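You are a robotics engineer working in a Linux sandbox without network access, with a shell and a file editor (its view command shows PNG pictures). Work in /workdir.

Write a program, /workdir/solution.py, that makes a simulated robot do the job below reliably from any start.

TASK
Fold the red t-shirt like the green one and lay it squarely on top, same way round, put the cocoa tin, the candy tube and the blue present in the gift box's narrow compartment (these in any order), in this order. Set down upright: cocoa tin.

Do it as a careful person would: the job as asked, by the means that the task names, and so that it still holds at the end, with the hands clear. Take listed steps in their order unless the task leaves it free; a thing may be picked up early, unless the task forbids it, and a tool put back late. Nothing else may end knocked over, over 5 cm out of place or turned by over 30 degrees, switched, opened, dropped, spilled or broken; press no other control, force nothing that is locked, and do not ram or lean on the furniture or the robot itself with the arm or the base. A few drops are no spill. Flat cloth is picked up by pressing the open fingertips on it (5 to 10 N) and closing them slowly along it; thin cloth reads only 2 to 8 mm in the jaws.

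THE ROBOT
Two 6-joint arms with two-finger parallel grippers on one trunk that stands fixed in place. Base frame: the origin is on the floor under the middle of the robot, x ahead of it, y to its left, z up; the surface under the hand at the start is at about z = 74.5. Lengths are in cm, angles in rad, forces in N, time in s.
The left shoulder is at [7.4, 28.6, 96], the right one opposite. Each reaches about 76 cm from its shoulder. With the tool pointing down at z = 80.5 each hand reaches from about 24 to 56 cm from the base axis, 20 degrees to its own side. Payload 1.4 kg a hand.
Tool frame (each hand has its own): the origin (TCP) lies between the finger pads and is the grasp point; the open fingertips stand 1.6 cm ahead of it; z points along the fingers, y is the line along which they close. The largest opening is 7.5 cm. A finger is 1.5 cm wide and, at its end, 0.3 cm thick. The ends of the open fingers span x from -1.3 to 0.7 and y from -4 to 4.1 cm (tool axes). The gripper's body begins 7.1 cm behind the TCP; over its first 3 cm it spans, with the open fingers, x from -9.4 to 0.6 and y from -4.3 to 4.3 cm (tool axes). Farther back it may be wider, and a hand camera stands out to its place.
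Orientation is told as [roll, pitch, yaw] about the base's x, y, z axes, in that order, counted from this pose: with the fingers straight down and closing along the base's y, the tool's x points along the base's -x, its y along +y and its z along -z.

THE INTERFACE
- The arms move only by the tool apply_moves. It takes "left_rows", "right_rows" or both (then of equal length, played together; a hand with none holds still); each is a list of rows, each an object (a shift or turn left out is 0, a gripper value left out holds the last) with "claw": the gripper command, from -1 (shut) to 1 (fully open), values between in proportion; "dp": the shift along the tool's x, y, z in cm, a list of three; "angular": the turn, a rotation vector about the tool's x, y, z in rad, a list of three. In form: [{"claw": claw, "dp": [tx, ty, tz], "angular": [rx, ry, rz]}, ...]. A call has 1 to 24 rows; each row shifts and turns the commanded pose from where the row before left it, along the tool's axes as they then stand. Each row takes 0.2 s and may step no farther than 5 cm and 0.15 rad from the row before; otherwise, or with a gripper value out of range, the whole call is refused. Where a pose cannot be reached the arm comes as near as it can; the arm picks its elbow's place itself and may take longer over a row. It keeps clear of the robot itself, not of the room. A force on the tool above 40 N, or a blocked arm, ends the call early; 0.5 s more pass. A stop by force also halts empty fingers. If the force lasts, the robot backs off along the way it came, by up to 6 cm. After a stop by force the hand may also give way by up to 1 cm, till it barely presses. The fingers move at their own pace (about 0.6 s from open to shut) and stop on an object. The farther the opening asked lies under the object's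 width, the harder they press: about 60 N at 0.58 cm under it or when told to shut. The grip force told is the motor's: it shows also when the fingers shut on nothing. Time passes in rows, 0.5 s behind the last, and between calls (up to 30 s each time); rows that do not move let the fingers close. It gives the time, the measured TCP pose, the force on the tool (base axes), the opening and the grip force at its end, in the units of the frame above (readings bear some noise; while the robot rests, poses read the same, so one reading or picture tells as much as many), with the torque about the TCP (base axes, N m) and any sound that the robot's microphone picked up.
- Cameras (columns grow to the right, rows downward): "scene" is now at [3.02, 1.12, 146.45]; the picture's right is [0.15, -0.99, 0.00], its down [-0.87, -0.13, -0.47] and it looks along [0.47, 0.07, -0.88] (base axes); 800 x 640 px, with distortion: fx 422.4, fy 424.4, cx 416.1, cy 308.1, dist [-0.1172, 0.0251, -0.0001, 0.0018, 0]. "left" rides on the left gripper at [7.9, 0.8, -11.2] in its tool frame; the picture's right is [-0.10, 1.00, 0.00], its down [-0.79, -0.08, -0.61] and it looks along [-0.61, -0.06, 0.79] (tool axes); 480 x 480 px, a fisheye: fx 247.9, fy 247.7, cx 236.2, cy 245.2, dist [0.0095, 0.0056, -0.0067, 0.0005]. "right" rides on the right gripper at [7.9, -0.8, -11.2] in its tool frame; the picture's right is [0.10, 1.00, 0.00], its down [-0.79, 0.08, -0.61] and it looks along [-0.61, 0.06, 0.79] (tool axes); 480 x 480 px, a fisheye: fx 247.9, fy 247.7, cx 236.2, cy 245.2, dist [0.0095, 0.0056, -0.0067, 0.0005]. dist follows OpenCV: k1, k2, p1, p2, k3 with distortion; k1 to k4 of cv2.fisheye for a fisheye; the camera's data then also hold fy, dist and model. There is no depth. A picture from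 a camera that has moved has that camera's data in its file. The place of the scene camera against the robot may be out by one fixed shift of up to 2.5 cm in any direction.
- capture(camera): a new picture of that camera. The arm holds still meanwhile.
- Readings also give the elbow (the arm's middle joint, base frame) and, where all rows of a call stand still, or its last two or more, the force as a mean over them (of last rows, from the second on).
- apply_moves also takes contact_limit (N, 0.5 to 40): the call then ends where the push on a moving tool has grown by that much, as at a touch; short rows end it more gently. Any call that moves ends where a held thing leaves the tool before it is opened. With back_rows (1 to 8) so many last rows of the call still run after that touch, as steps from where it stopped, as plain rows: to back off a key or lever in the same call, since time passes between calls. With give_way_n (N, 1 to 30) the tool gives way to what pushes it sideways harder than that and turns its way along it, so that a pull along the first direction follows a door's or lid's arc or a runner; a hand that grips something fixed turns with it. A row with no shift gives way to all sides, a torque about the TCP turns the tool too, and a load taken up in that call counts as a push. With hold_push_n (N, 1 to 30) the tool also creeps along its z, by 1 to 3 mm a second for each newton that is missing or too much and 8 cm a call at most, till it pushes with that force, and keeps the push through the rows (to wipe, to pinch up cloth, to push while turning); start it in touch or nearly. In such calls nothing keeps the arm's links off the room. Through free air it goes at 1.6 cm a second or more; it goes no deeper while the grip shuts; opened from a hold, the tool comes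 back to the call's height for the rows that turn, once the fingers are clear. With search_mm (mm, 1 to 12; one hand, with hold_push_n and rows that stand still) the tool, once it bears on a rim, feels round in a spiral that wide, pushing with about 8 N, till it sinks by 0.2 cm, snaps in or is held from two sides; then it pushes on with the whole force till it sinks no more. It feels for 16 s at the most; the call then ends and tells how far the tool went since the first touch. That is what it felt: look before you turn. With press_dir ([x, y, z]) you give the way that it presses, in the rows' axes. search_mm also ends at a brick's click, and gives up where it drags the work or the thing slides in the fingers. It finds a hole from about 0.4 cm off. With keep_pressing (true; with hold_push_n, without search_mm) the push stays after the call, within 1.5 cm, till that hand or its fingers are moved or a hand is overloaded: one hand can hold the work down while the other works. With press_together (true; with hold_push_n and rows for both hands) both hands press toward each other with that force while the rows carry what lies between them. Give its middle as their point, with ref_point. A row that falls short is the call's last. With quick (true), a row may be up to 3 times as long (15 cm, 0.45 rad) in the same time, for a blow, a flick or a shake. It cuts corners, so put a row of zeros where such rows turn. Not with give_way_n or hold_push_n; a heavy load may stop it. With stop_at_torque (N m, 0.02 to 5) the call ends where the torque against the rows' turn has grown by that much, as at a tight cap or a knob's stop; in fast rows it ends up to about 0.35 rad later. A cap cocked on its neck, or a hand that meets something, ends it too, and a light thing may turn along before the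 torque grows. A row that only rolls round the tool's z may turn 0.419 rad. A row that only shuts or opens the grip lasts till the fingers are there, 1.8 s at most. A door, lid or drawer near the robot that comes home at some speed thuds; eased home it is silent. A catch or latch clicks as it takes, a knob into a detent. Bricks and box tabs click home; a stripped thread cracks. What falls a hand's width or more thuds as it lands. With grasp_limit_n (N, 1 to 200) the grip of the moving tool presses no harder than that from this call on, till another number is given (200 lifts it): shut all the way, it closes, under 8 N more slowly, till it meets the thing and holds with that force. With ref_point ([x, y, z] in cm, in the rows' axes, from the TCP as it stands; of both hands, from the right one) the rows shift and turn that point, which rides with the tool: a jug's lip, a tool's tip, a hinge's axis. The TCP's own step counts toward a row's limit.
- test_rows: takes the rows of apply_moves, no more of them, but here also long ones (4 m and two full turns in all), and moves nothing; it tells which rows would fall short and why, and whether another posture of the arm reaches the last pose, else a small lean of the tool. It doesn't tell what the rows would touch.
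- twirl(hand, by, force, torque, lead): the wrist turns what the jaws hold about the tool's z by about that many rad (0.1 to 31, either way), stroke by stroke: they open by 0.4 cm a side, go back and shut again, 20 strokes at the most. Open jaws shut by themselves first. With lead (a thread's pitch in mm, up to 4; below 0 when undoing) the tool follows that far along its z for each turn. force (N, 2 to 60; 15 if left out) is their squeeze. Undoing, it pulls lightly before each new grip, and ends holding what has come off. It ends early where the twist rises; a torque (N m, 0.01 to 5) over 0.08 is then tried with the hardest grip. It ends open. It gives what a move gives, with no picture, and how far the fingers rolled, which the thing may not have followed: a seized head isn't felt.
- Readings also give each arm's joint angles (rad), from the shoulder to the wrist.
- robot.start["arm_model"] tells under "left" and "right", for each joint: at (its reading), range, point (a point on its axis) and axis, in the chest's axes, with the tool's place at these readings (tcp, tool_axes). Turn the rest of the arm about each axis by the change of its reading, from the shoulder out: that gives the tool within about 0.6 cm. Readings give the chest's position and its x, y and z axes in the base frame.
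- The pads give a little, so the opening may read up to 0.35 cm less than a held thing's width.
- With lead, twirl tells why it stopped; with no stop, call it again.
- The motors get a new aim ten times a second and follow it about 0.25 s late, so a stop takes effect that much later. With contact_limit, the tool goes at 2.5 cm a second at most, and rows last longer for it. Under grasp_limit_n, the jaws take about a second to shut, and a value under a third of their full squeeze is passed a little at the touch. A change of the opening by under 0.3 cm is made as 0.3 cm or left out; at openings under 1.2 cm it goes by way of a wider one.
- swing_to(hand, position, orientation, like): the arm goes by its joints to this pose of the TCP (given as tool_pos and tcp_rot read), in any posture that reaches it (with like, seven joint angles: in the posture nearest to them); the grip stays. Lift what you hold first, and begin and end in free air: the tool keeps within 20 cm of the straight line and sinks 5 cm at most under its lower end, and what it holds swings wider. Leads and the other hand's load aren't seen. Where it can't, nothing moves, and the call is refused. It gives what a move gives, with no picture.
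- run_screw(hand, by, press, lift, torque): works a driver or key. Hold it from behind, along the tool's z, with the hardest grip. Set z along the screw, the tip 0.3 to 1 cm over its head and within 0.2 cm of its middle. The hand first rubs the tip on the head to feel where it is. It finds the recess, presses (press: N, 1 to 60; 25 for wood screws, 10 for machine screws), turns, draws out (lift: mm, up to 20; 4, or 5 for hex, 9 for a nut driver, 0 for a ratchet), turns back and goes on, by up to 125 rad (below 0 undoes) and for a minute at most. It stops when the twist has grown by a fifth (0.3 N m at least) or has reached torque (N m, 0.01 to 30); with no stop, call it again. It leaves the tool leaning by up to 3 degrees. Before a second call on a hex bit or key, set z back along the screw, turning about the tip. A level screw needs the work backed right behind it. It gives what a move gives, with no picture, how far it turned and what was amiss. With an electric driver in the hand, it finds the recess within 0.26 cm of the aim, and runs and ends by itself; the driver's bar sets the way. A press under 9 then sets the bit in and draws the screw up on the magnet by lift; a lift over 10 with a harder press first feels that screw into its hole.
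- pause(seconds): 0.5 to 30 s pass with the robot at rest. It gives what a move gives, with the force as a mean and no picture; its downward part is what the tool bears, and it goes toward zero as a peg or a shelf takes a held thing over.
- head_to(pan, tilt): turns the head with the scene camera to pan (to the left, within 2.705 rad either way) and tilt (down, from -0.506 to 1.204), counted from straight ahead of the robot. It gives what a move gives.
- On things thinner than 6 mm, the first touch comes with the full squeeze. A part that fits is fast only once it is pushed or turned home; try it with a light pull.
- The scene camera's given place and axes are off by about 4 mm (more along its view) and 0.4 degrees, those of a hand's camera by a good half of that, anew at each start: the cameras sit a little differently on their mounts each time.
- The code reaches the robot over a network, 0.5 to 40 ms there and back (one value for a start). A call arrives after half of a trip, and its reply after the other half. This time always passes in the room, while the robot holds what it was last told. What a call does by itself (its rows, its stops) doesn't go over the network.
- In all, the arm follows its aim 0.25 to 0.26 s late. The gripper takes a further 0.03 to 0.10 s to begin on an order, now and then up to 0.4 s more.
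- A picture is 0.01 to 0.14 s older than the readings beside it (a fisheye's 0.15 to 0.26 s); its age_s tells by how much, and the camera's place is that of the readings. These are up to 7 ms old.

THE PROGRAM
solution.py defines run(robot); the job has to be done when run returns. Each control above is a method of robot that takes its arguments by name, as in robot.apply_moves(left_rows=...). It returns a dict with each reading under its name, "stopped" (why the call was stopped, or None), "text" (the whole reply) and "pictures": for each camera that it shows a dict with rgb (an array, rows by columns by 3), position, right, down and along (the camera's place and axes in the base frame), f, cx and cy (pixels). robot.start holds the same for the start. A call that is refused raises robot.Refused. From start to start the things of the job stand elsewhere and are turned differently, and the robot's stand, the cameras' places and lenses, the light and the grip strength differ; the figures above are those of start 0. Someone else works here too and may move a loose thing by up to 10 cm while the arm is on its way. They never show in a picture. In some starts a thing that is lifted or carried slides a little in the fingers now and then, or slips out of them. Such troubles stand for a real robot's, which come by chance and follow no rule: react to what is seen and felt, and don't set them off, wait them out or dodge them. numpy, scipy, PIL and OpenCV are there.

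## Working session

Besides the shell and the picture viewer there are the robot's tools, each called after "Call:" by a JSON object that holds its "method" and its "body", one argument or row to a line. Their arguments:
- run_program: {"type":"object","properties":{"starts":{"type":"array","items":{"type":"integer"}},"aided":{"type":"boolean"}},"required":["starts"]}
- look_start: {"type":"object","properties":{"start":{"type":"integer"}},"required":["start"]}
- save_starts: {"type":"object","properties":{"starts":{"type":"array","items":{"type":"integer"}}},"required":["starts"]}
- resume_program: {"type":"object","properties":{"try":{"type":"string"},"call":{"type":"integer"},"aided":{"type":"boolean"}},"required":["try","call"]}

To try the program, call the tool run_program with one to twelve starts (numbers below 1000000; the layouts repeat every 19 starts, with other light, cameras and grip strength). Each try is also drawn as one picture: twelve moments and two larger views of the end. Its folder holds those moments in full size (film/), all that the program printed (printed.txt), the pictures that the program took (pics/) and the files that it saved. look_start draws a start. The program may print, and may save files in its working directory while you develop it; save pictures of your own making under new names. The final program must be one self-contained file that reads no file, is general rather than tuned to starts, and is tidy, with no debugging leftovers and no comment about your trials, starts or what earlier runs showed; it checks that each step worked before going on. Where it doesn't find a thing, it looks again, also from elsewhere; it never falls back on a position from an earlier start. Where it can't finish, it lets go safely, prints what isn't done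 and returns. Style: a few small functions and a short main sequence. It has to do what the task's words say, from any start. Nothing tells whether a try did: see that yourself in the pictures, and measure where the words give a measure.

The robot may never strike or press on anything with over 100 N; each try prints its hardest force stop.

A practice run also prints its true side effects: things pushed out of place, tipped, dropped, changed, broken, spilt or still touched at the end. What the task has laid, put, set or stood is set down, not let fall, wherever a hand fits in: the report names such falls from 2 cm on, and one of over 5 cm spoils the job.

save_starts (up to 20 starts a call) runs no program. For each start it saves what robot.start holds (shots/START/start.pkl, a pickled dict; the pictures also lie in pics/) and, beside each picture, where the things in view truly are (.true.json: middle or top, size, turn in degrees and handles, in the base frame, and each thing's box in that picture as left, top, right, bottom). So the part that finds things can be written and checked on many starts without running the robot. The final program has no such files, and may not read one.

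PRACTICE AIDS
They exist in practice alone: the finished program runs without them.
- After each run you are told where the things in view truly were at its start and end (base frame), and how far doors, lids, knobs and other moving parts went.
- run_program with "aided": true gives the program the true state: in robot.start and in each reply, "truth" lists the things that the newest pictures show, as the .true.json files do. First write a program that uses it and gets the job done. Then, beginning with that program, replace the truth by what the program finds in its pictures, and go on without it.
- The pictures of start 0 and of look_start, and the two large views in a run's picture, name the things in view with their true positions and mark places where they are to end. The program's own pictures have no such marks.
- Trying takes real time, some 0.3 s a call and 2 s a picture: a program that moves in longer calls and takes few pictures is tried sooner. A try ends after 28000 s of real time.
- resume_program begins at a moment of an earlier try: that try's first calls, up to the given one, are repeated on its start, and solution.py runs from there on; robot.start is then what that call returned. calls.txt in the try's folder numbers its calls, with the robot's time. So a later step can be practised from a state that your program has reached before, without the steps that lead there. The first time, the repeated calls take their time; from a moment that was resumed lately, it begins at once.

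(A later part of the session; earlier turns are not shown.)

View /workdir/v/f.png

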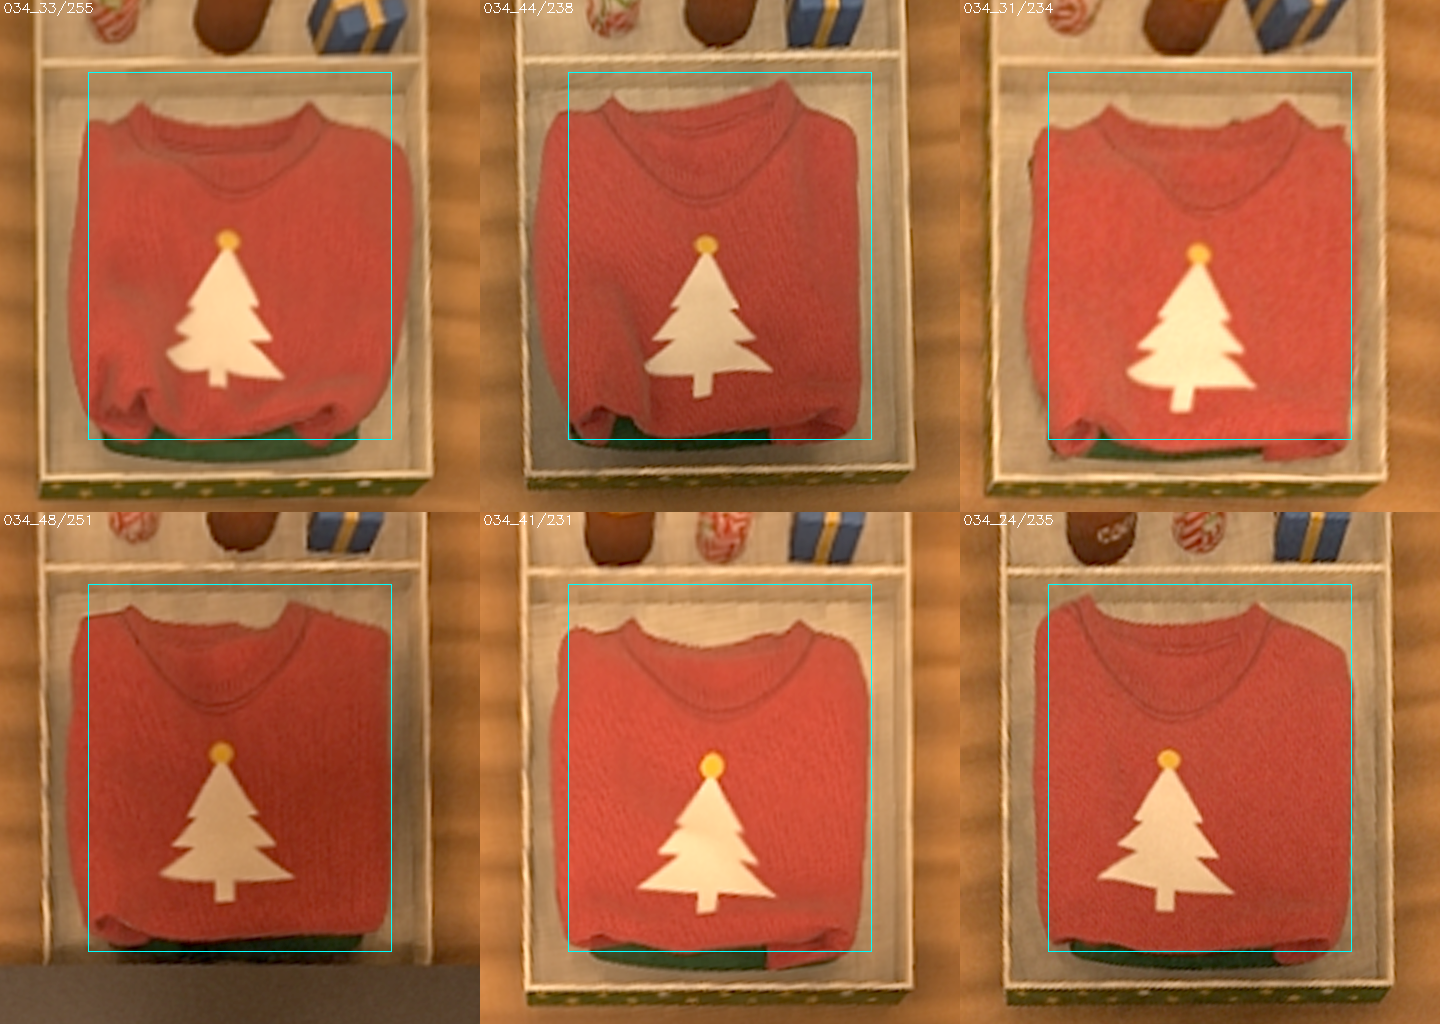

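```bash
cd /workdir && wc -l p*.py dev.py main*.py && cat p0_head.py p1_arm.py
```

```text
   62 p0_head.py
  265 p1_arm.py
  304 p2_see.py
  253 p3_cloth.py
  370 p4_items.py
   57 dev.py
   35 main1.py
   12 main2.py
   15 main3.py
   29 main4.py
   34 main5.py
   27 main6.py
 1463 total
"""Folds the red t-shirt onto the green one and packs three gifts into the box's narrow compartment.

Lengths are in cm and angles in rad. A hand's pose is the point between its fingertips and its
angles (yaw, tilt, roll). A thing's frame has u along it, away from the robot, and v to its left.
"""
import re
from contextlib import suppress

import cv2
import numpy as np
from scipy.optimize import least_squares
from scipy.spatial.transform import Rotation

rad = np.radians
UP = np.array([0., 0., 1.])
TABLE, CLOTH, BOX_FLOOR, PILE_EDGE, PILE_TOP, RIM = 74.5, 74.8, 74.9, 76.1, 77., 77.5


class Trouble(Exception):
    """A step did not work."""


def unit(angle):
    return np.array([np.cos(angle), np.sin(angle)])


def heading(v):
    return np.arctan2(v[1], v[0])


def xyz(xy, z):
    return np.array([xy[0], xy[1], z], float)


def turned(vector):
    return Rotation.from_rotvec(vector).as_matrix()


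def between(R, S):
    return Rotation.from_matrix(R.T @ S).as_rotvec()


class Frame:
    """A place and heading on the table."""

    def __init__(self, origin, yaw):
        self.o, self.yaw = np.array(origin[:2], float), yaw
        self.u, self.v = unit(yaw), unit(yaw + np.pi / 2)

    def __call__(self, u, v, z=None):
        p = self.o + u * self.u + v * self.v
        return p if z is None else xyz(p, z)

    def local(self, points):
        return (np.asarray(points)[..., :2] - self.o) @ np.c_[self.u, self.v]

    def world(self, points):
        return self.o + points @ np.array([self.u, self.v])

    def shifted(self, by):
        return Frame(self.o + by, self.yaw)


# ---------------------------------------------------------------- the arms

BASE = {'left': np.array([6., 30.]), 'right': np.array([6., -30.])}
DOWN = np.diag([-1., 1., -1.])
TIP, HAND_GAP = 1.6, 3.
STIFFNESS = 100 * np.array([80., 80, 80, 10, 10, 10])
PARK = {'left': ((22, 50, 98), rad([50, 0, 0])), 'right': ((29, -31, 111), rad([0, 32, 0]))}
# An arm as balls: link (0 hand, 1 wrist, 2 forearm, 3 upper arm), place in that link, radius.
BALLS = np.array([
    [0, 0, 0, 0, .6], [0, 0, 0, -2.5, .8], [0, 0, 0, -5, .8], [0, -3.6, 0, -3.8, 1.2],
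    [0, -1.5, 5.6, -9, .4], [0, -1.5, -5.6, -9, .4], [0, -9, 4.8, -9, .5], [0, -9, -4.8, -9, .5], [0, -9.6, 0, -9.6, .8], [0, -4.6, 0, -12.5, 2.6],
    [0, 9.7, 0, -12.5, 1.4], [0, 7, 0, -12, 1], [0, 4.5, 0, -12, 1], [0, 1.5, 0, -12, 1], [0, -4.6, 0, -16.2, 3.6],
    [1, -7.1, 0, 0, 3.5], [1, -3.5, 0, 0, 3.5], [1, 2.8, 0, 3, 1.5], [1, -.8, 0, -3.5, 4.3], [1, 0, 0, -6.6, 4.7],
    [2, -.5, 0, -4, 4.3], [2, -1.5, 0, -10, 3.4], [2, -1.2, 0, -13.5, 3.3], [2, -1, 0, -17, 3.2], [2, -1.5, 0, -22.5, 6],
    [3, 1, 0, -7, 4.5], [3, .5, 0, -16, 4.5]])
PLATE_MIDDLE, PLATE_HALF = np.array([-5.1, 0, -9 - TIP]), np.array([4.6, 5.4, 1])
RADII, BODY = BALLS[:, 4], slice(4, None)


def tool(angles):
    """The tool's axes: turned by yaw, the fingers tilted that way and rolled to its left."""
    return Rotation.from_euler('ZXY', [angles[0], angles[2], -angles[1]]).as_matrix() @ DOWN


def angles_of(R):
    yaw, roll, pitch = Rotation.from_matrix(R @ DOWN).as_euler('ZXY')
    return np.array([yaw, -pitch, roll])


def posture(side, p, R):
    """The joints' places and axes in this pose, and how far (rad) the elbow and the others stay from their ends."""
    wrist = p - 4.4 * R[:, 0] - (16.6 + TIP) * R[:, 2]
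    out = xyz(unit(heading(wrist[:2] - BASE[side])), 0)
    across = np.array([-out[1], out[0], 0])
    lean = np.arctan2(R[:, 2] @ out, R[2, 2]) % (2 * np.pi)
    shoulder = xyz(BASE[side], 96) + 2 * out
    fourth = wrist - 7.4 * (np.sin(lean) * out + np.cos(lean) * UP)
    r, z = (fourth - shoulder) @ out, fourth[2] - 96
    c = (r * r + z * z - 26.4 ** 2 - 25.2 ** 2) / (2 * 26.4 * 25.2)
    bend = np.arccos(np.clip(c, -1, 1))
    upper = np.arctan2(r, z) - np.arctan2(25.2 * np.sin(bend), 26.4 + 25.2 * np.cos(bend))
    elbow = shoulder + 26.4 * (np.sin(upper) * out + np.cos(upper) * UP)
    fifth = np.cos(lean) * out - np.sin(lean) * UP
    twist = np.arctan2(fifth @ R[:, 1], fifth @ R[:, 0])
    room = np.array([bend - .25 - 5 * max(c - 1, 0), min(2.81 - bend, 1.536 - abs(lean - upper - bend - .24), 2.059 - abs(twist))])
    return (np.array([shoulder - 2 * out, shoulder, elbow, fourth, wrist, wrist]),
            np.array([UP, across, across, across, fifth, R[:, 2]]), room)


def shape(side, p, R):
    """The middles of the arm's balls in this pose, and the joints' room."""
    places, axes, room = posture(side, p, R)
    origins, frames = [p - TIP * R[:, 2]], [R]
    for k in (4, 3, 2):
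        z = places[k] - places[k - 1]
        z /= np.linalg.norm(z)
        origins.append(places[k])
        frames.append(np.c_[np.cross(axes[1], z), axes[1], z])
    link = BALLS[:, 0].astype(int)
    return np.array(origins)[link] + np.einsum('kij,kj->ki', np.array(frames)[link], BALLS[:, 1:4]), room


def beyond(offsets):
    """The signed distance from the corner in which all of a row's offsets are below zero."""
    return np.linalg.norm(np.maximum(offsets, 0), axis=1) + np.minimum(offsets.max(1), 0)


def pushing(side, p, R, force):
    """The pose to command so that the soft arm, held at p and R, pushes with that force."""
    places, axes, _ = posture(side, p, R)
    levers = np.cross(axes, p - places)
    give = levers @ force / STIFFNESS
    return p + give @ levers, turned(give @ axes) @ R


class Arm:
    """One arm: p, R, angles and gap are what it was told; at, axes, width and force are what it reads."""

    def __init__(self, side, reply):
        self.side = side
        self.read(reply)
        self.stay()
        self.gap, self.unsure = self.width, False

    def stay(self):
        self.p, self.R, self.angles = self.at, self.axes, angles_of(self.axes)

    def read(self, reply):
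        self.axes = Rotation.from_euler('xyz', reply[self.side + '_tcp_rot']).as_matrix() @ DOWN
        self.at = np.array(reply[self.side + '_tool_pos']) + TIP * self.axes[:, 2]
        self.width, self.force = reply[self.side + '_width'], np.array(reply[self.side + '_force'])
        self.joints = list(reply[self.side + '_joint angles'])

    def row(self, p, R, gap):
        shift = self.R.T @ (p - TIP * R[:, 2] - self.p + TIP * self.R[:, 2])
        turn = between(self.R, R)
        self.p, self.R, self.gap = p, R, gap
        return {'dp': shift.tolist(), 'angular': turn.tolist(), 'claw': float(np.clip(gap / 3.75 - 1, -1, 1))}

    def drop(self, gap):
        """How far the lowest corner of the fingertips lies below the point between them."""
        return max(1.3 * self.R[2, 0], -.7 * self.R[2, 0]) + (gap / 2 + .3) * abs(self.R[2, 1])


class Rig:
    """Both arms, moved within their reach and clear of each other, the table and the wall."""

    def __init__(self, robot):
        self.robot = robot
        self.L, self.R = self.arms = Arm('left', robot.start), Arm('right', robot.start)
        self.wall, self.spare, self.jolts = -42., np.array([.3, .12]), 1

    def read(self, reply):
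        for arm in self.arms:
            arm.read(reply)
        return reply

    def lacks(self, poses, floor):
        """What (cm) the poses {arm: (point, axes)} lack of a safe distance from every limit."""
        every = [poses.get(arm, (arm.p, arm.R)) for arm in self.arms]
        shapes = [shape(arm.side, *pose) for arm, pose in zip(self.arms, every)]
        lack = []
        for arm, (balls, room), (other, _), (p, R) in zip(self.arms, shapes, shapes[::-1], every):
            x, y, z = balls.T
            platform = beyond(np.c_[x - 16, z - 86]) - RADII
            foot = beyond(np.c_[np.linalg.norm(balls[:, :2] - BASE[arm.side], axis=1), z - 99]) - RADII
            plate = beyond(np.abs((other - p) @ R - PLATE_MIDDLE) - PLATE_HALF) - RADII
            lack.append(HAND_GAP - plate.min())
            if arm in poses:
                lack += [20 * (self.spare - room).max(), 1.4 - platform.min(), max(8 - foot[:20].min(), 8.5 - (np.hypot(x, y) - RADII).min()),
                         floor + 2 - (z - RADII)[BODY].min(), self.wall - (y - RADII - np.clip(4 - x / 3, 0, 3))[BODY].min()]
        gaps = np.linalg.norm(shapes[0][0][:, None] - shapes[1][0], axis=-1) - RADII - RADII[:, None]
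        return np.maximum(np.r_[lack, HAND_GAP - gaps.min(1)], 0)

    def orient(self, wishes, floor=TABLE, weights=(1, 1, 1), lean=0., inertia=0.):
        """The poses nearest to the wishes {arm: (point, angles)} that the arms can take together."""
        wish = np.concatenate([angles for _, angles in wishes.values()])
        weights = np.tile(weights, len(wishes))

        def poses(change):
            angles = (wish + lean + change).reshape(-1, 3)
            return {arm: (np.array(p, float), a) for (arm, (p, _)), a in zip(wishes.items(), angles)}

        def cost(change):
            lack = self.lacks({arm: (p, tool(angles)) for arm, (p, angles) in poses(change).items()}, floor)
            return np.r_[weights * (lean + change), 2 * lack, inertia * change]

        return poses(least_squares(cost, np.zeros(len(wish)), x_scale=.15, ftol=1e-3, xtol=1e-3).x)

    def rows(self, ways, step, least):
        """The poses of the rows that lead straight through {arm: [(point, axes, gap), ...]}; what is None stays."""
        plan = {arm: [(arm.p, arm.R, arm.gap)] for arm in ways}
        for goals in zip(*ways.values()):
            legs = {}
            for arm, goal in zip(ways, goals):
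                p, R, gap = plan[arm][-1]
                q, S, wide = (old if new is None else new for old, new in zip((p, R, gap), goal))
                legs[arm] = p, q - p, R, between(R, S), gap, wide - gap
            sizes = np.array([[np.linalg.norm(leg[1]), np.linalg.norm(leg[3])] for leg in legs.values()])
            n = int(np.ceil(max(least, (sizes / [step, .13]).max(), (sizes @ [1, TIP]).max() / 4.9)))
            for arm, (p, shift, R, turn, gap, widen) in legs.items():
                plan[arm] += [(p + shift * t, R @ turned(turn * t), gap + widen * t) for t in np.arange(1, n + 1) / n]
        return {arm: poses[1:] for arm, poses in plan.items()}

    def play(self, plan, **options):
        """Plays rows {arm: poses} in one call. Gives how many were played and whether the last fell short."""
        before = {arm: (arm.p, arm.R, arm.gap) for arm in plan}
        call = {arm.side + '_rows': [arm.row(*pose) for pose in poses] for arm, poses in plan.items()}
        try:
            reply = self.read(self.robot.apply_moves(**call, **options))
        except self.robot.Refused as refusal:
            for arm in plan:
                arm.p, arm.R, arm.gap = before[arm]
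            raise Trouble(str(refusal))
        if reply['stopped']:
            say('LAPSE', reply['stopped'])
            for arm in plan:
                arm.stay()
                arm.unsure = True
            row = re.search(r'row (\d+).*the force', reply['stopped'])
            if not row or not self.jolts:
                raise Trouble(reply['stopped'])
            self.jolts -= 1
            return max(int(row[1]) - 2, 0), True
        short = {key.split()[0]: [float(n) for n in re.findall(r'\d+\.?\d*', text)] for key, text in reply.items() if 'out of reach' in key}
        if not short:
            return 24, False
        say('LAPSE', [(key[:5], text) for key, text in reply.items() if 'out of reach' in key])
        played = int(min(numbers[0] for numbers in short.values()))
        for arm, poses in plan.items():
            (p, R, _), (q, S, arm.gap) = ([before[arm]] + poses)[played - 1:played + 1]
            cm, turn = short.get(arm.side, (0, 0))[-2:]
            arm.p = q + (p - q) * min(1, cm / (np.linalg.norm(p - q) + 1e-6))
            arm.R = S @ turned(between(S, R) * min(1, turn / (np.linalg.norm(between(S, R)) + 1e-6)))
            arm.angles, arm.unsure = angles_of(arm.R), arm.unsure or arm.side in short
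        return played, True

    def move(self, ways, step=3., rows=1, **options):
        """Plays such rows, and goes on past a few that the arm cannot quite reach."""
        plan, lapses = self.rows(ways, step, rows), 0
        while any(plan.values()):
            played, short = self.play({arm: poses[:24] for arm, poses in plan.items()}, **options)
            plan = self.rows({arm: poses[played:] for arm, poses in plan.items()}, step, 1)
            lapses += short
            if lapses > 6:
                raise Trouble('a pose is out of reach')

    def travel(self, *stops, step=4.4, floor=TABLE, weights=(1, 1, 1), gap=None):
        """Moves through stops {arm: (point, angles)}, leaning the hands on the way as they need."""
        poses = {arm: (arm.p, arm.angles) for arm in stops[0]}
        ways = {arm: [] for arm in poses}
        for stop in stops:
            start, goal, lean = poses, self.orient(stop, floor, weights), 0.
            n = int(np.ceil(max(max(np.linalg.norm(goal[arm][0] - start[arm][0]) / step,
                                    np.linalg.norm(goal[arm][1] - start[arm][1]) / .125, 1) for arm in ways)))
            for t in np.arange(1, n + 1) / n:
                wishes = {arm: tuple(a + (b - a) * t for a, b in zip(start[arm], goal[arm])) for arm in ways}
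                poses = self.orient(wishes, floor, weights, lean, 1.5 * (t < 1))
                lean = np.concatenate([poses[arm][1] - wishes[arm][1] for arm in ways])
                for arm, (p, angles) in poses.items():
                    ways[arm].append((p, tool(angles), gap))
        self.move(ways, step=step * 1.01)
        for arm, (_, angles) in poses.items():
            arm.angles = angles

    def shift(self, shifts, step=1.5, floor=TABLE - 5, gap=None):
        """Shifts the commands by {arm: vector}, leaning the hands no more than they must."""
        self.travel({arm: (arm.p + by, arm.angles) for arm, by in shifts.items()}, step=step, floor=floor, weights=(3, 3, 3), gap=gap)

    def settle(self, goals, tries=2):
        """Shifts the commands until the readings are at the goals {arm: point}."""
        for _ in range(tries):
            off = {arm: .8 * np.clip(goal - arm.at, -2, 2) for arm, goal in goals.items()}
            if max(np.linalg.norm(o) for o in off.values()) < .25:
                break
            self.shift(off, step=.8)

    def jaws(self, arms, gap, **options):
        self.move({arm: [(None, None, gap)] for arm in arms}, rows=2, **options)

    def park(self, *arms):
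        """Lifts the hands and takes them out of the scene camera's view."""
        arms = [arm for arm in arms or self.arms if np.linalg.norm(arm.p - PARK[arm.side][0]) > 3]
        if arms:
            self.travel({arm: (xyz(arm.p, max(arm.p[2], 88)), arm.angles) for arm in arms}, {arm: PARK[arm.side] for arm in arms})
        for arm in arms:
            if arm.unsure:
                self.reset(arm)

    def reset(self, arm):
        """Gives the arm its pose outright, since rows that fall short leave the commanded pose in doubt."""
        with suppress(self.robot.Refused):
            self.read(self.robot.swing_to(hand=arm.side, position=(arm.p - TIP * arm.R[:, 2]).tolist(), like=arm.joints,
                                          orientation=Rotation.from_matrix(arm.R @ DOWN).as_euler('xyz').tolist()))
            log(self, 'reset')
            arm.unsure = False

    def let_go(self):
        """Lowers whatever the hands hold, opens them and parks them."""
        holding = [arm for arm in self.arms if arm.gap < 1]
        if holding:
            self.travel({arm: (xyz(arm.p, min(arm.p[2], 83)), arm.angles) for arm in holding}, step=2, floor=RIM)
            self.jaws(holding, 4.)
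        self.park()
```

```bash
cd /workdir && cat p3_cloth.py
```

```text
# ---------------------------------------------------------------- the shirt

SIDE_FOLD = 7.2


def nip(rig, bites, inward, gap, z, lags):
    """Presses one finger on each bite {arm: xy} and one beside the cloth, draws that one in and lifts a little.

    The stroke is longer by the lags {arm: cm}. Gives how far friction held each hand back.
    """
    above = {arm: xyz(bite - inward * gap / 2, z + 1.2 + arm.drop(gap)) for arm, bite in bites.items()}
    rig.shift({arm: above[arm] - arm.at for arm in bites}, gap=gap)
    rig.settle(above)
    stroke = xyz(inward * (gap / 2 - .2), 0)
    free = {arm: (arm.p + stroke + 2 * UP, arm.angles) for arm in bites}
    touch = {arm: arm.p + (z - arm.at[2]) * UP for arm in bites}
    press = {arm: pushing(arm.side, touch[arm], arm.R, -7 * UP) for arm in bites}
    rig.travel({arm: (touch[arm] - .3 * UP, arm.angles) for arm in bites},
               {arm: (p, angles_of(R)) for arm, (p, R) in press.items()}, step=.7, floor=TABLE - 5, weights=(4, 4, 4))
    log(rig, 'down', bites); say('   off', [(arm.at[:2] - above[arm][:2]).round(1) for arm in bites])
    ends = rig.orient({arm: (arm.p + stroke + xyz(lags[arm] * inward, 0), arm.angles) for arm in bites}, TABLE - 5, (4, 4, 4))
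    rig.move({arm: [(p, tool(angles), 0.)] for arm, (p, angles) in ends.items()}, rows=int(gap / .8))
    rig.jaws(bites, 0.)
    log(rig, 'shut', bites); say('   off', [(arm.at[:2] - bite).round(1) for arm, bite in bites.items()])
    lags = {arm: np.clip(lags[arm] + (bite - arm.at[:2]) @ inward - .8, 0, 3) for arm, bite in bites.items()}
    rig.travel(free, step=1.5, floor=TABLE - 5, weights=(3, 3, 3))
    say('   widths', [arm.width for arm in bites])
    return lags


def pinch(rig, bites, inward, gap, z=CLOTH, thinnest=.1):
    """Takes the cloth at the bites {arm: xy}. A hand that gets too little of it tries again, deeper."""
    lags = dict.fromkeys(bites, 0.)
    for deeper in (0, .5, 1):
        lags = nip(rig, {arm: bite + deeper * inward for arm, bite in bites.items()}, inward, gap, z, lags)
        bites = {arm: bite for arm, bite in bites.items() if arm.width < thinnest}
        if not bites:
            return
        say('RETRY pinch')
    raise Trouble('the fingers missed the cloth')


def check_hold(*arms):
    if min(arm.width for arm in arms) < .06:
        raise Trouble('the cloth slipped out of the fingers')


def make_room(rig, eyes):
    """Slides the shirt away from the robot until the hands have room at its hem. Gives its frame and the box's."""
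    L = rig.L
    for slides_left in (2, 1, 0):
        shirt, (box, _) = eyes.look(lambda view: (place(view.outline(largest(view.red), CLOTH, view.wood), SHIRT), find_pile(view)))
        short = 26 - shirt.world(SHIRT)[:, 0].min()
        say('short', round(short, 1))
        if short < 2 or not slides_left:
            return shirt, box
        angles = [shirt.yaw, rad(20), 0]
        rig.travel({L: (shirt(33, 0, 88), angles)}, {L: (shirt(33, 0, TABLE + 3), angles)}, gap=5.)
        p, axes = pushing(L.side, L.p + (CLOTH - L.at[2]) * UP, L.R, -4 * UP)
        rig.travel({L: (p, angles_of(axes))}, {L: (p + xyz((short + 1) * shirt.u, 0), angles_of(axes))},
                   step=.8, floor=TABLE - 5, weights=(4, 4, 4))
        log(rig, 'slid', [L])
        rig.shift({L: xyz(L.at - L.p, 7)})


def half_fold(rig, eyes):
    """Lays the hem on the shoulders, drawing the shirt near on the way. Gives the frame of its upper half."""
    L, R = rig.arms
    shirt, box = make_room(rig, eyes)
    across = {L: 14.8, R: -14.8}

    def hands(frame, u, height, roll=0.):
        return {arm: (frame(u, v, TABLE + height), [frame.yaw + np.pi / 2, 0, rad(roll)]) for arm, v in across.items()}

    rig.travel({L: hands(shirt, 2, 14)[L], R: ((27, -12, 97), rad([40, 20, 0]))}, gap=3.2)
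    rig.travel(hands(shirt, 1.5, 12), hands(shirt, .1, 4.5, -3), weights=(1, .5, 2))
    pinch(rig, {arm: shirt(1.7, v) + eyes.offset(arm, shirt.world(SHIRT), CLOTH, 2) for arm, v in across.items()}, shirt.u, 3.2)
    half = np.linalg.norm(L.at - R.at) / 2 + .3
    across.update({L: half, R: -half})
    near = max(29, shirt.world(SHIRT)[:, 0].min() - 1)
    clear = max(box(u, 12.5)[1] for u in (-12, 0)) + 28.5
    upper = Frame((near - 21.3, np.clip(shirt(28, 0)[1], clear, max(clear, 25))), 0.)
    say('aim', fr(upper))
    rig.travel(hands(shirt, 2, 6), hands(upper, 17, 14), hands(upper, 15.8, 25), hands(upper, 22, 21), hands(upper, 32, 14), step=2.5)
    check_hold(L, R)
    left, right = (upper(34, v) + eyes.offset(arm, upper.world(SHIRT), CLOTH, 3) for arm, v in across.items())
    yaw = heading(left - right) - np.pi / 2
    upper = Frame((left + right) / 2 - 34 * unit(yaw), yaw)
    say('upper', fr(upper))
    wiped = rig.orient(hands(upper, 41, 1, 15), RIM + 1, (2, 1, 1))
    end = {arm: (upper(37.4, v, TABLE + 1.6), wiped[arm][1]) for arm, v in across.items()}
    rig.travel(hands(upper, 34.4, 12, 5), hands(upper, 36.7, 6.5, 10), end, step=1.5, floor=RIM, weights=(2, 1, 1))
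    rig.settle({arm: p for arm, (p, _) in end.items()})
    log(rig, 'there')
    check_hold(L, R)
    rig.jaws(across, 2.)
    rig.shift({arm: xyz(1.2 * upper.u, TABLE + .5 + arm.drop(2.) - arm.at[2]) for arm in across}, step=.8)
    rig.shift({arm: xyz(2.3 * upper.u, 0) for arm in across}, step=1.)
    log(rig, 'wiped')
    return upper


def find_upper(view, guess, z):
    """The frame of the shirt's upper half, by the sleeves that lie flat, and the outline of all of it at the level z."""
    cloth = opened(view.red)
    points = view.outline(cloth, CLOTH, view.wood)
    upper = guess
    for reach, least in ((5, 0), (1.5, .7)):
        local = upper.local(points)
        upper = place(points[(np.abs(local[:, 1]) > 18.5) & (np.abs(outside(local, SHIRT)) < reach)], SHIRT, upper, least)
    return upper, view.outline(largest(view.red), z)


def fold_line(upper, outline):
    """The v of the folded side as a function of u."""
    u, v = upper.local(outline).T
    side = (np.abs(v + 9) < 6) & (np.abs(u - 31.5) < 7.5)
    if side.sum() < 20:
        raise Trouble('the side of the shirt is not folded')
    return np.poly1d(np.polyfit(u[side], v[side], 1))


def fold_left(eyes, upper):
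    """How much farther in the side fold has to come, as the scene camera shows it past the hand."""
    view = View(eyes.picture('scene'), eyes.shift)
    try:
        seen = find_upper(view, upper, CLOTH)[0]
        return -fold_line(seen, view.outline(opened(view.red), TABLE + 1.5, view.wood))(31) - SIDE_FOLD
    except Trouble:
        say('RETRY no look at the fold')
        return 2.


def side_fold(rig, eyes, upper):
    """Draws the shirt toward the box by its right cuff and folds that side in. Gives the upper half's new frame."""
    L = rig.L
    (upper, outline), (box, _) = eyes.look(lambda view: (find_upper(view, upper, CLOTH), find_pile(view)))
    tell(rig, upper)
    cuff = Frame(upper(30.5, -23.85), upper.yaw - rad(30))

    def hand(u, v, height, yaw, roll):
        return {L: (upper(u, v, TABLE + height), [upper.yaw + rad(yaw), 0, rad(roll)])}

    rig.travel({L: (cuff(0, .3, 88), [cuff.yaw, 0, 0])}, {L: (cuff(0, .3, TABLE + 4.5), [cuff.yaw, 0, rad(3)])}, gap=3.2, weights=(1, .5, 2))
    offset = eyes.offset(L, thinned(outline), CLOTH, 2)
    pinch(rig, {L: cuff(0, 1.9) + offset}, cuff.v, 3.2)
    room = outside(box.local([upper(u, -8) for u in (22, 44)]), BOX).min()
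    drag = np.clip(min(room - 11, upper(24, -8)[1] - 10), 0, 9)
    say('drag', round(drag, 1))
    upper = upper.shifted(offset)
    start = hand(32, -21.3, 6, -15, 10)
    upper = upper.shifted(-drag * upper.v)
    rig.travel(start, hand(32, -21.3, 6, -15, 10), step=1.5)
    rig.travel(hand(31, -16, 10.5, 0, 5), hand(31, -9, 12.5, 0, 0), hand(30.8, -1, 9.5, 5, -5), hand(30.8, 3.5, 3.5, 10, -10), step=2)
    more = np.clip(2 * fold_left(eyes, upper.shifted(-offset)) + 1.4, 0, 10)
    say('more', round(more, 1)); log(rig, 'half', [L])
    end = hand(30.8, upper.local(L.at)[1] + more, 2.5, 15, -40)
    rig.travel(hand(30.8, 3.5 + more / 2, 4.5, 12, -25), end, step=1.5)
    rig.settle({L: end[L][0]})
    log(rig, 'there', [L])
    check_hold(L)
    rig.jaws([L], 2.5)
    rig.shift({L: xyz(upper.v * 3.5, -.3)})
    return upper.shifted(-offset)


def lay(rig, eyes, upper):
    """Lifts the shirt by its folded side and lays it on the pile, its other side first and its front over that."""
    L, R = rig.arms
    say('expect', fr(upper))
    (upper, outline), (box, pile) = eyes.look(lambda view: (find_upper(view, upper, TABLE + 1.5), find_pile(view)))
    tell(rig, upper)
    u, v = upper.local(outline).T
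    near, edge = np.median(u[(u < u.min() + 2.5) & (np.abs(v) < 6)]), fold_line(upper, outline)
    say('near %.1f edge v %.1f..%.1f' % (near, edge(near), edge(42)))
    along, middle = {L: 37., R: near + 2.1}, (near + 42.8) / 2
    lean, errors = {L: rad([-3, 0, -35]), R: rad([10, 23, 5])}, {}

    def at_edge(arm, v, z, angles):
        return {arm: (upper(along[arm], edge(along[arm]) + v, z), angles + [upper.yaw, 0, 0])}

    def lifted(v, z):
        return at_edge(L, v, z, lean[L]) | at_edge(R, v, z, lean[R])

    def over(v, height, slope=0., skew=0.):
        """The hands over the pile, where the cloth runs up to them leaning left by the slope."""
        hands = {}
        for arm, sign in (L, 1), (R, -1):
            extra = -edge(along[arm]) - SIDE_FOLD + sign * tilt
            up, left = unit(rad(slope)) * [extra, (extra + sign) / 2]
            hands[arm] = (pile(along[arm] - middle + .1 * sign, v + left + skew * sign, PILE_TOP + height + up) - errors[arm],
                          lean[arm] + [pile.yaw, 0, -rad(slope) / 3 * (arm is R)])
        return hands

    def approach(arm, look, angles, v):
        """Takes the hand's error over the pile, then brings the hand over the folded side."""
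        spot = max(along[arm] - middle, 29 - pile.o[0], -6), 4
        rig.travel({arm: (pile(*spot, 92), look + [pile.yaw, 0, 0])}, {arm: (pile(*spot, 85), look + [pile.yaw, 0, 0])}, gap=5.8)
        errors[arm] = eyes.error(arm, pile)
        rig.travel(at_edge(arm, -3 * (arm is R), 86, angles), at_edge(arm, v, TABLE + 6, angles), weights=(1.2, .7, 4))

    approach(L, rad([-3, 0, -25]), rad([0, 0, 6]), .5)
    spot = upper(along[L], edge(along[L]) + 3.4) + eyes.offset(L, thinned(outline), TABLE + 1.5, 2)
    pinch(rig, {L: spot}, upper.v, 5.8, TABLE + .5, .37)
    rig.travel({L: (xyz(L.p[:2] - 1.5 * upper.v, TABLE + 2.5), lean[L] + [upper.yaw, 0, 0])})
    approach(R, rad([10, 12, 0]), rad([10, 20, 6]), 1.5)
    pinch(rig, {R: upper(*np.add(eyes.corner(R, upper), (2.3, 2.9)))}, upper.v, 5.6, TABLE + .5, .35)
    tilt = 0.
    rig.travel(lifted(3, 90), lifted(-3, 106), over(5, 32.5), step=2.5, weights=(1, 1, .5))
    for tries_left in (2, 1, 0):
        rig.read(rig.robot.pause(seconds=1))
        check_hold(L, R)
        rig.travel(over(4, 30, 0, .5), over(-3.3, 23, 0, 1), over(-7.3, 18.5, 0, 1), step=1.5, floor=RIM, weights=(1, 1, .5))
        off = eyes.near_end(R, errors[R], box, pile) + 11.2
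        say('off', round(off, 1), 'tilt', round(tilt, 1)); rig.read(rig.robot.pause(seconds=.5)); tell(rig, None, 'MID')
        if abs(off) < 1.3 - .2 * tries_left or not tries_left:
            break
        tilt = np.clip(tilt - .4 * off, -1.4, 1.4)
        rig.travel(over(-3.3, 23.5), over(4, 30), over(5, 32.5), step=2, floor=RIM, weights=(1, 1, .5))
    end = over(5, 3, 90)
    rig.travel(over(-7, 14.5, 10, 1), over(-5.6, 12, 20, .5), over(-1.6, 8.9, 45), over(2.7, 5.6, 70), end, step=1.5, floor=RIM)
    rig.settle({arm: p + pile(pile.local(arm.at)[0] - pile.local(p)[0], 0, 0) - pile(0, 0, 0) for arm, (p, _) in end.items()})
    log(rig, 'laid'); snap(rig, 'right'); rig.read(rig.robot.pause(seconds=.5)); tell(rig, None, 'LAID')
    rig.jaws(along, 4.)
    rig.shift({arm: xyz(2.5 * pile.v, 1.5) for arm in along})
    eyes.shift[:2] -= errors[R][:2]
    return pile.shifted(-errors[R][:2])


def pat(rig, pile):
    """Strokes both side folds outward and presses them flat."""
    R = rig.R
    angles = [pile.yaw, rad(20), 0]
    rig.park(rig.L)
    for u, start, v in (-7, 3.5, 6.5), (0, 3.5, 6.5), (7, 3.5, 6.5), (7, -5.3, -6.3), (0, -5.3, -6.3), (-7, -5.3, -6.3):
        rig.travel({R: (pile(u, start, PILE_TOP + 7), angles)}, gap=2.)
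        p, axes = pushing(R.side, pile(u, v, PILE_TOP + 1), R.R, -5 * UP)
        rig.travel({R: (pile(u, start, PILE_TOP + 2.8), R.angles)}, {R: (pile(u, v, PILE_TOP + 1.8), R.angles)},
                   {R: (p, angles_of(axes))}, step=1., floor=TABLE - 5, weights=(4, 4, 4))
        log(rig, 'pat', [R])
        rig.travel({R: (pile(u, v, PILE_TOP + 2), angles)}, {R: (pile(u, v, PILE_TOP + 7), angles)}, step=3, floor=TABLE - 5)


def check_shirt(view, pile):
    """Tells how far (cm) the red shirt's edges lie from the green one's at the most."""
    u, v = pile.local(view.outline(largest(view.red), PILE_TOP + 1.5)).T
    if len(u) < 40:
        raise Trouble('the red shirt is not to be seen')
    edges = np.r_[np.percentile(u, [3, 97]), np.percentile(v, [3, 97])]
    say('edges', edges.round(1))
    return np.abs(edges - [-11.2, 9.6, -9.2, 9.2]).max()
```

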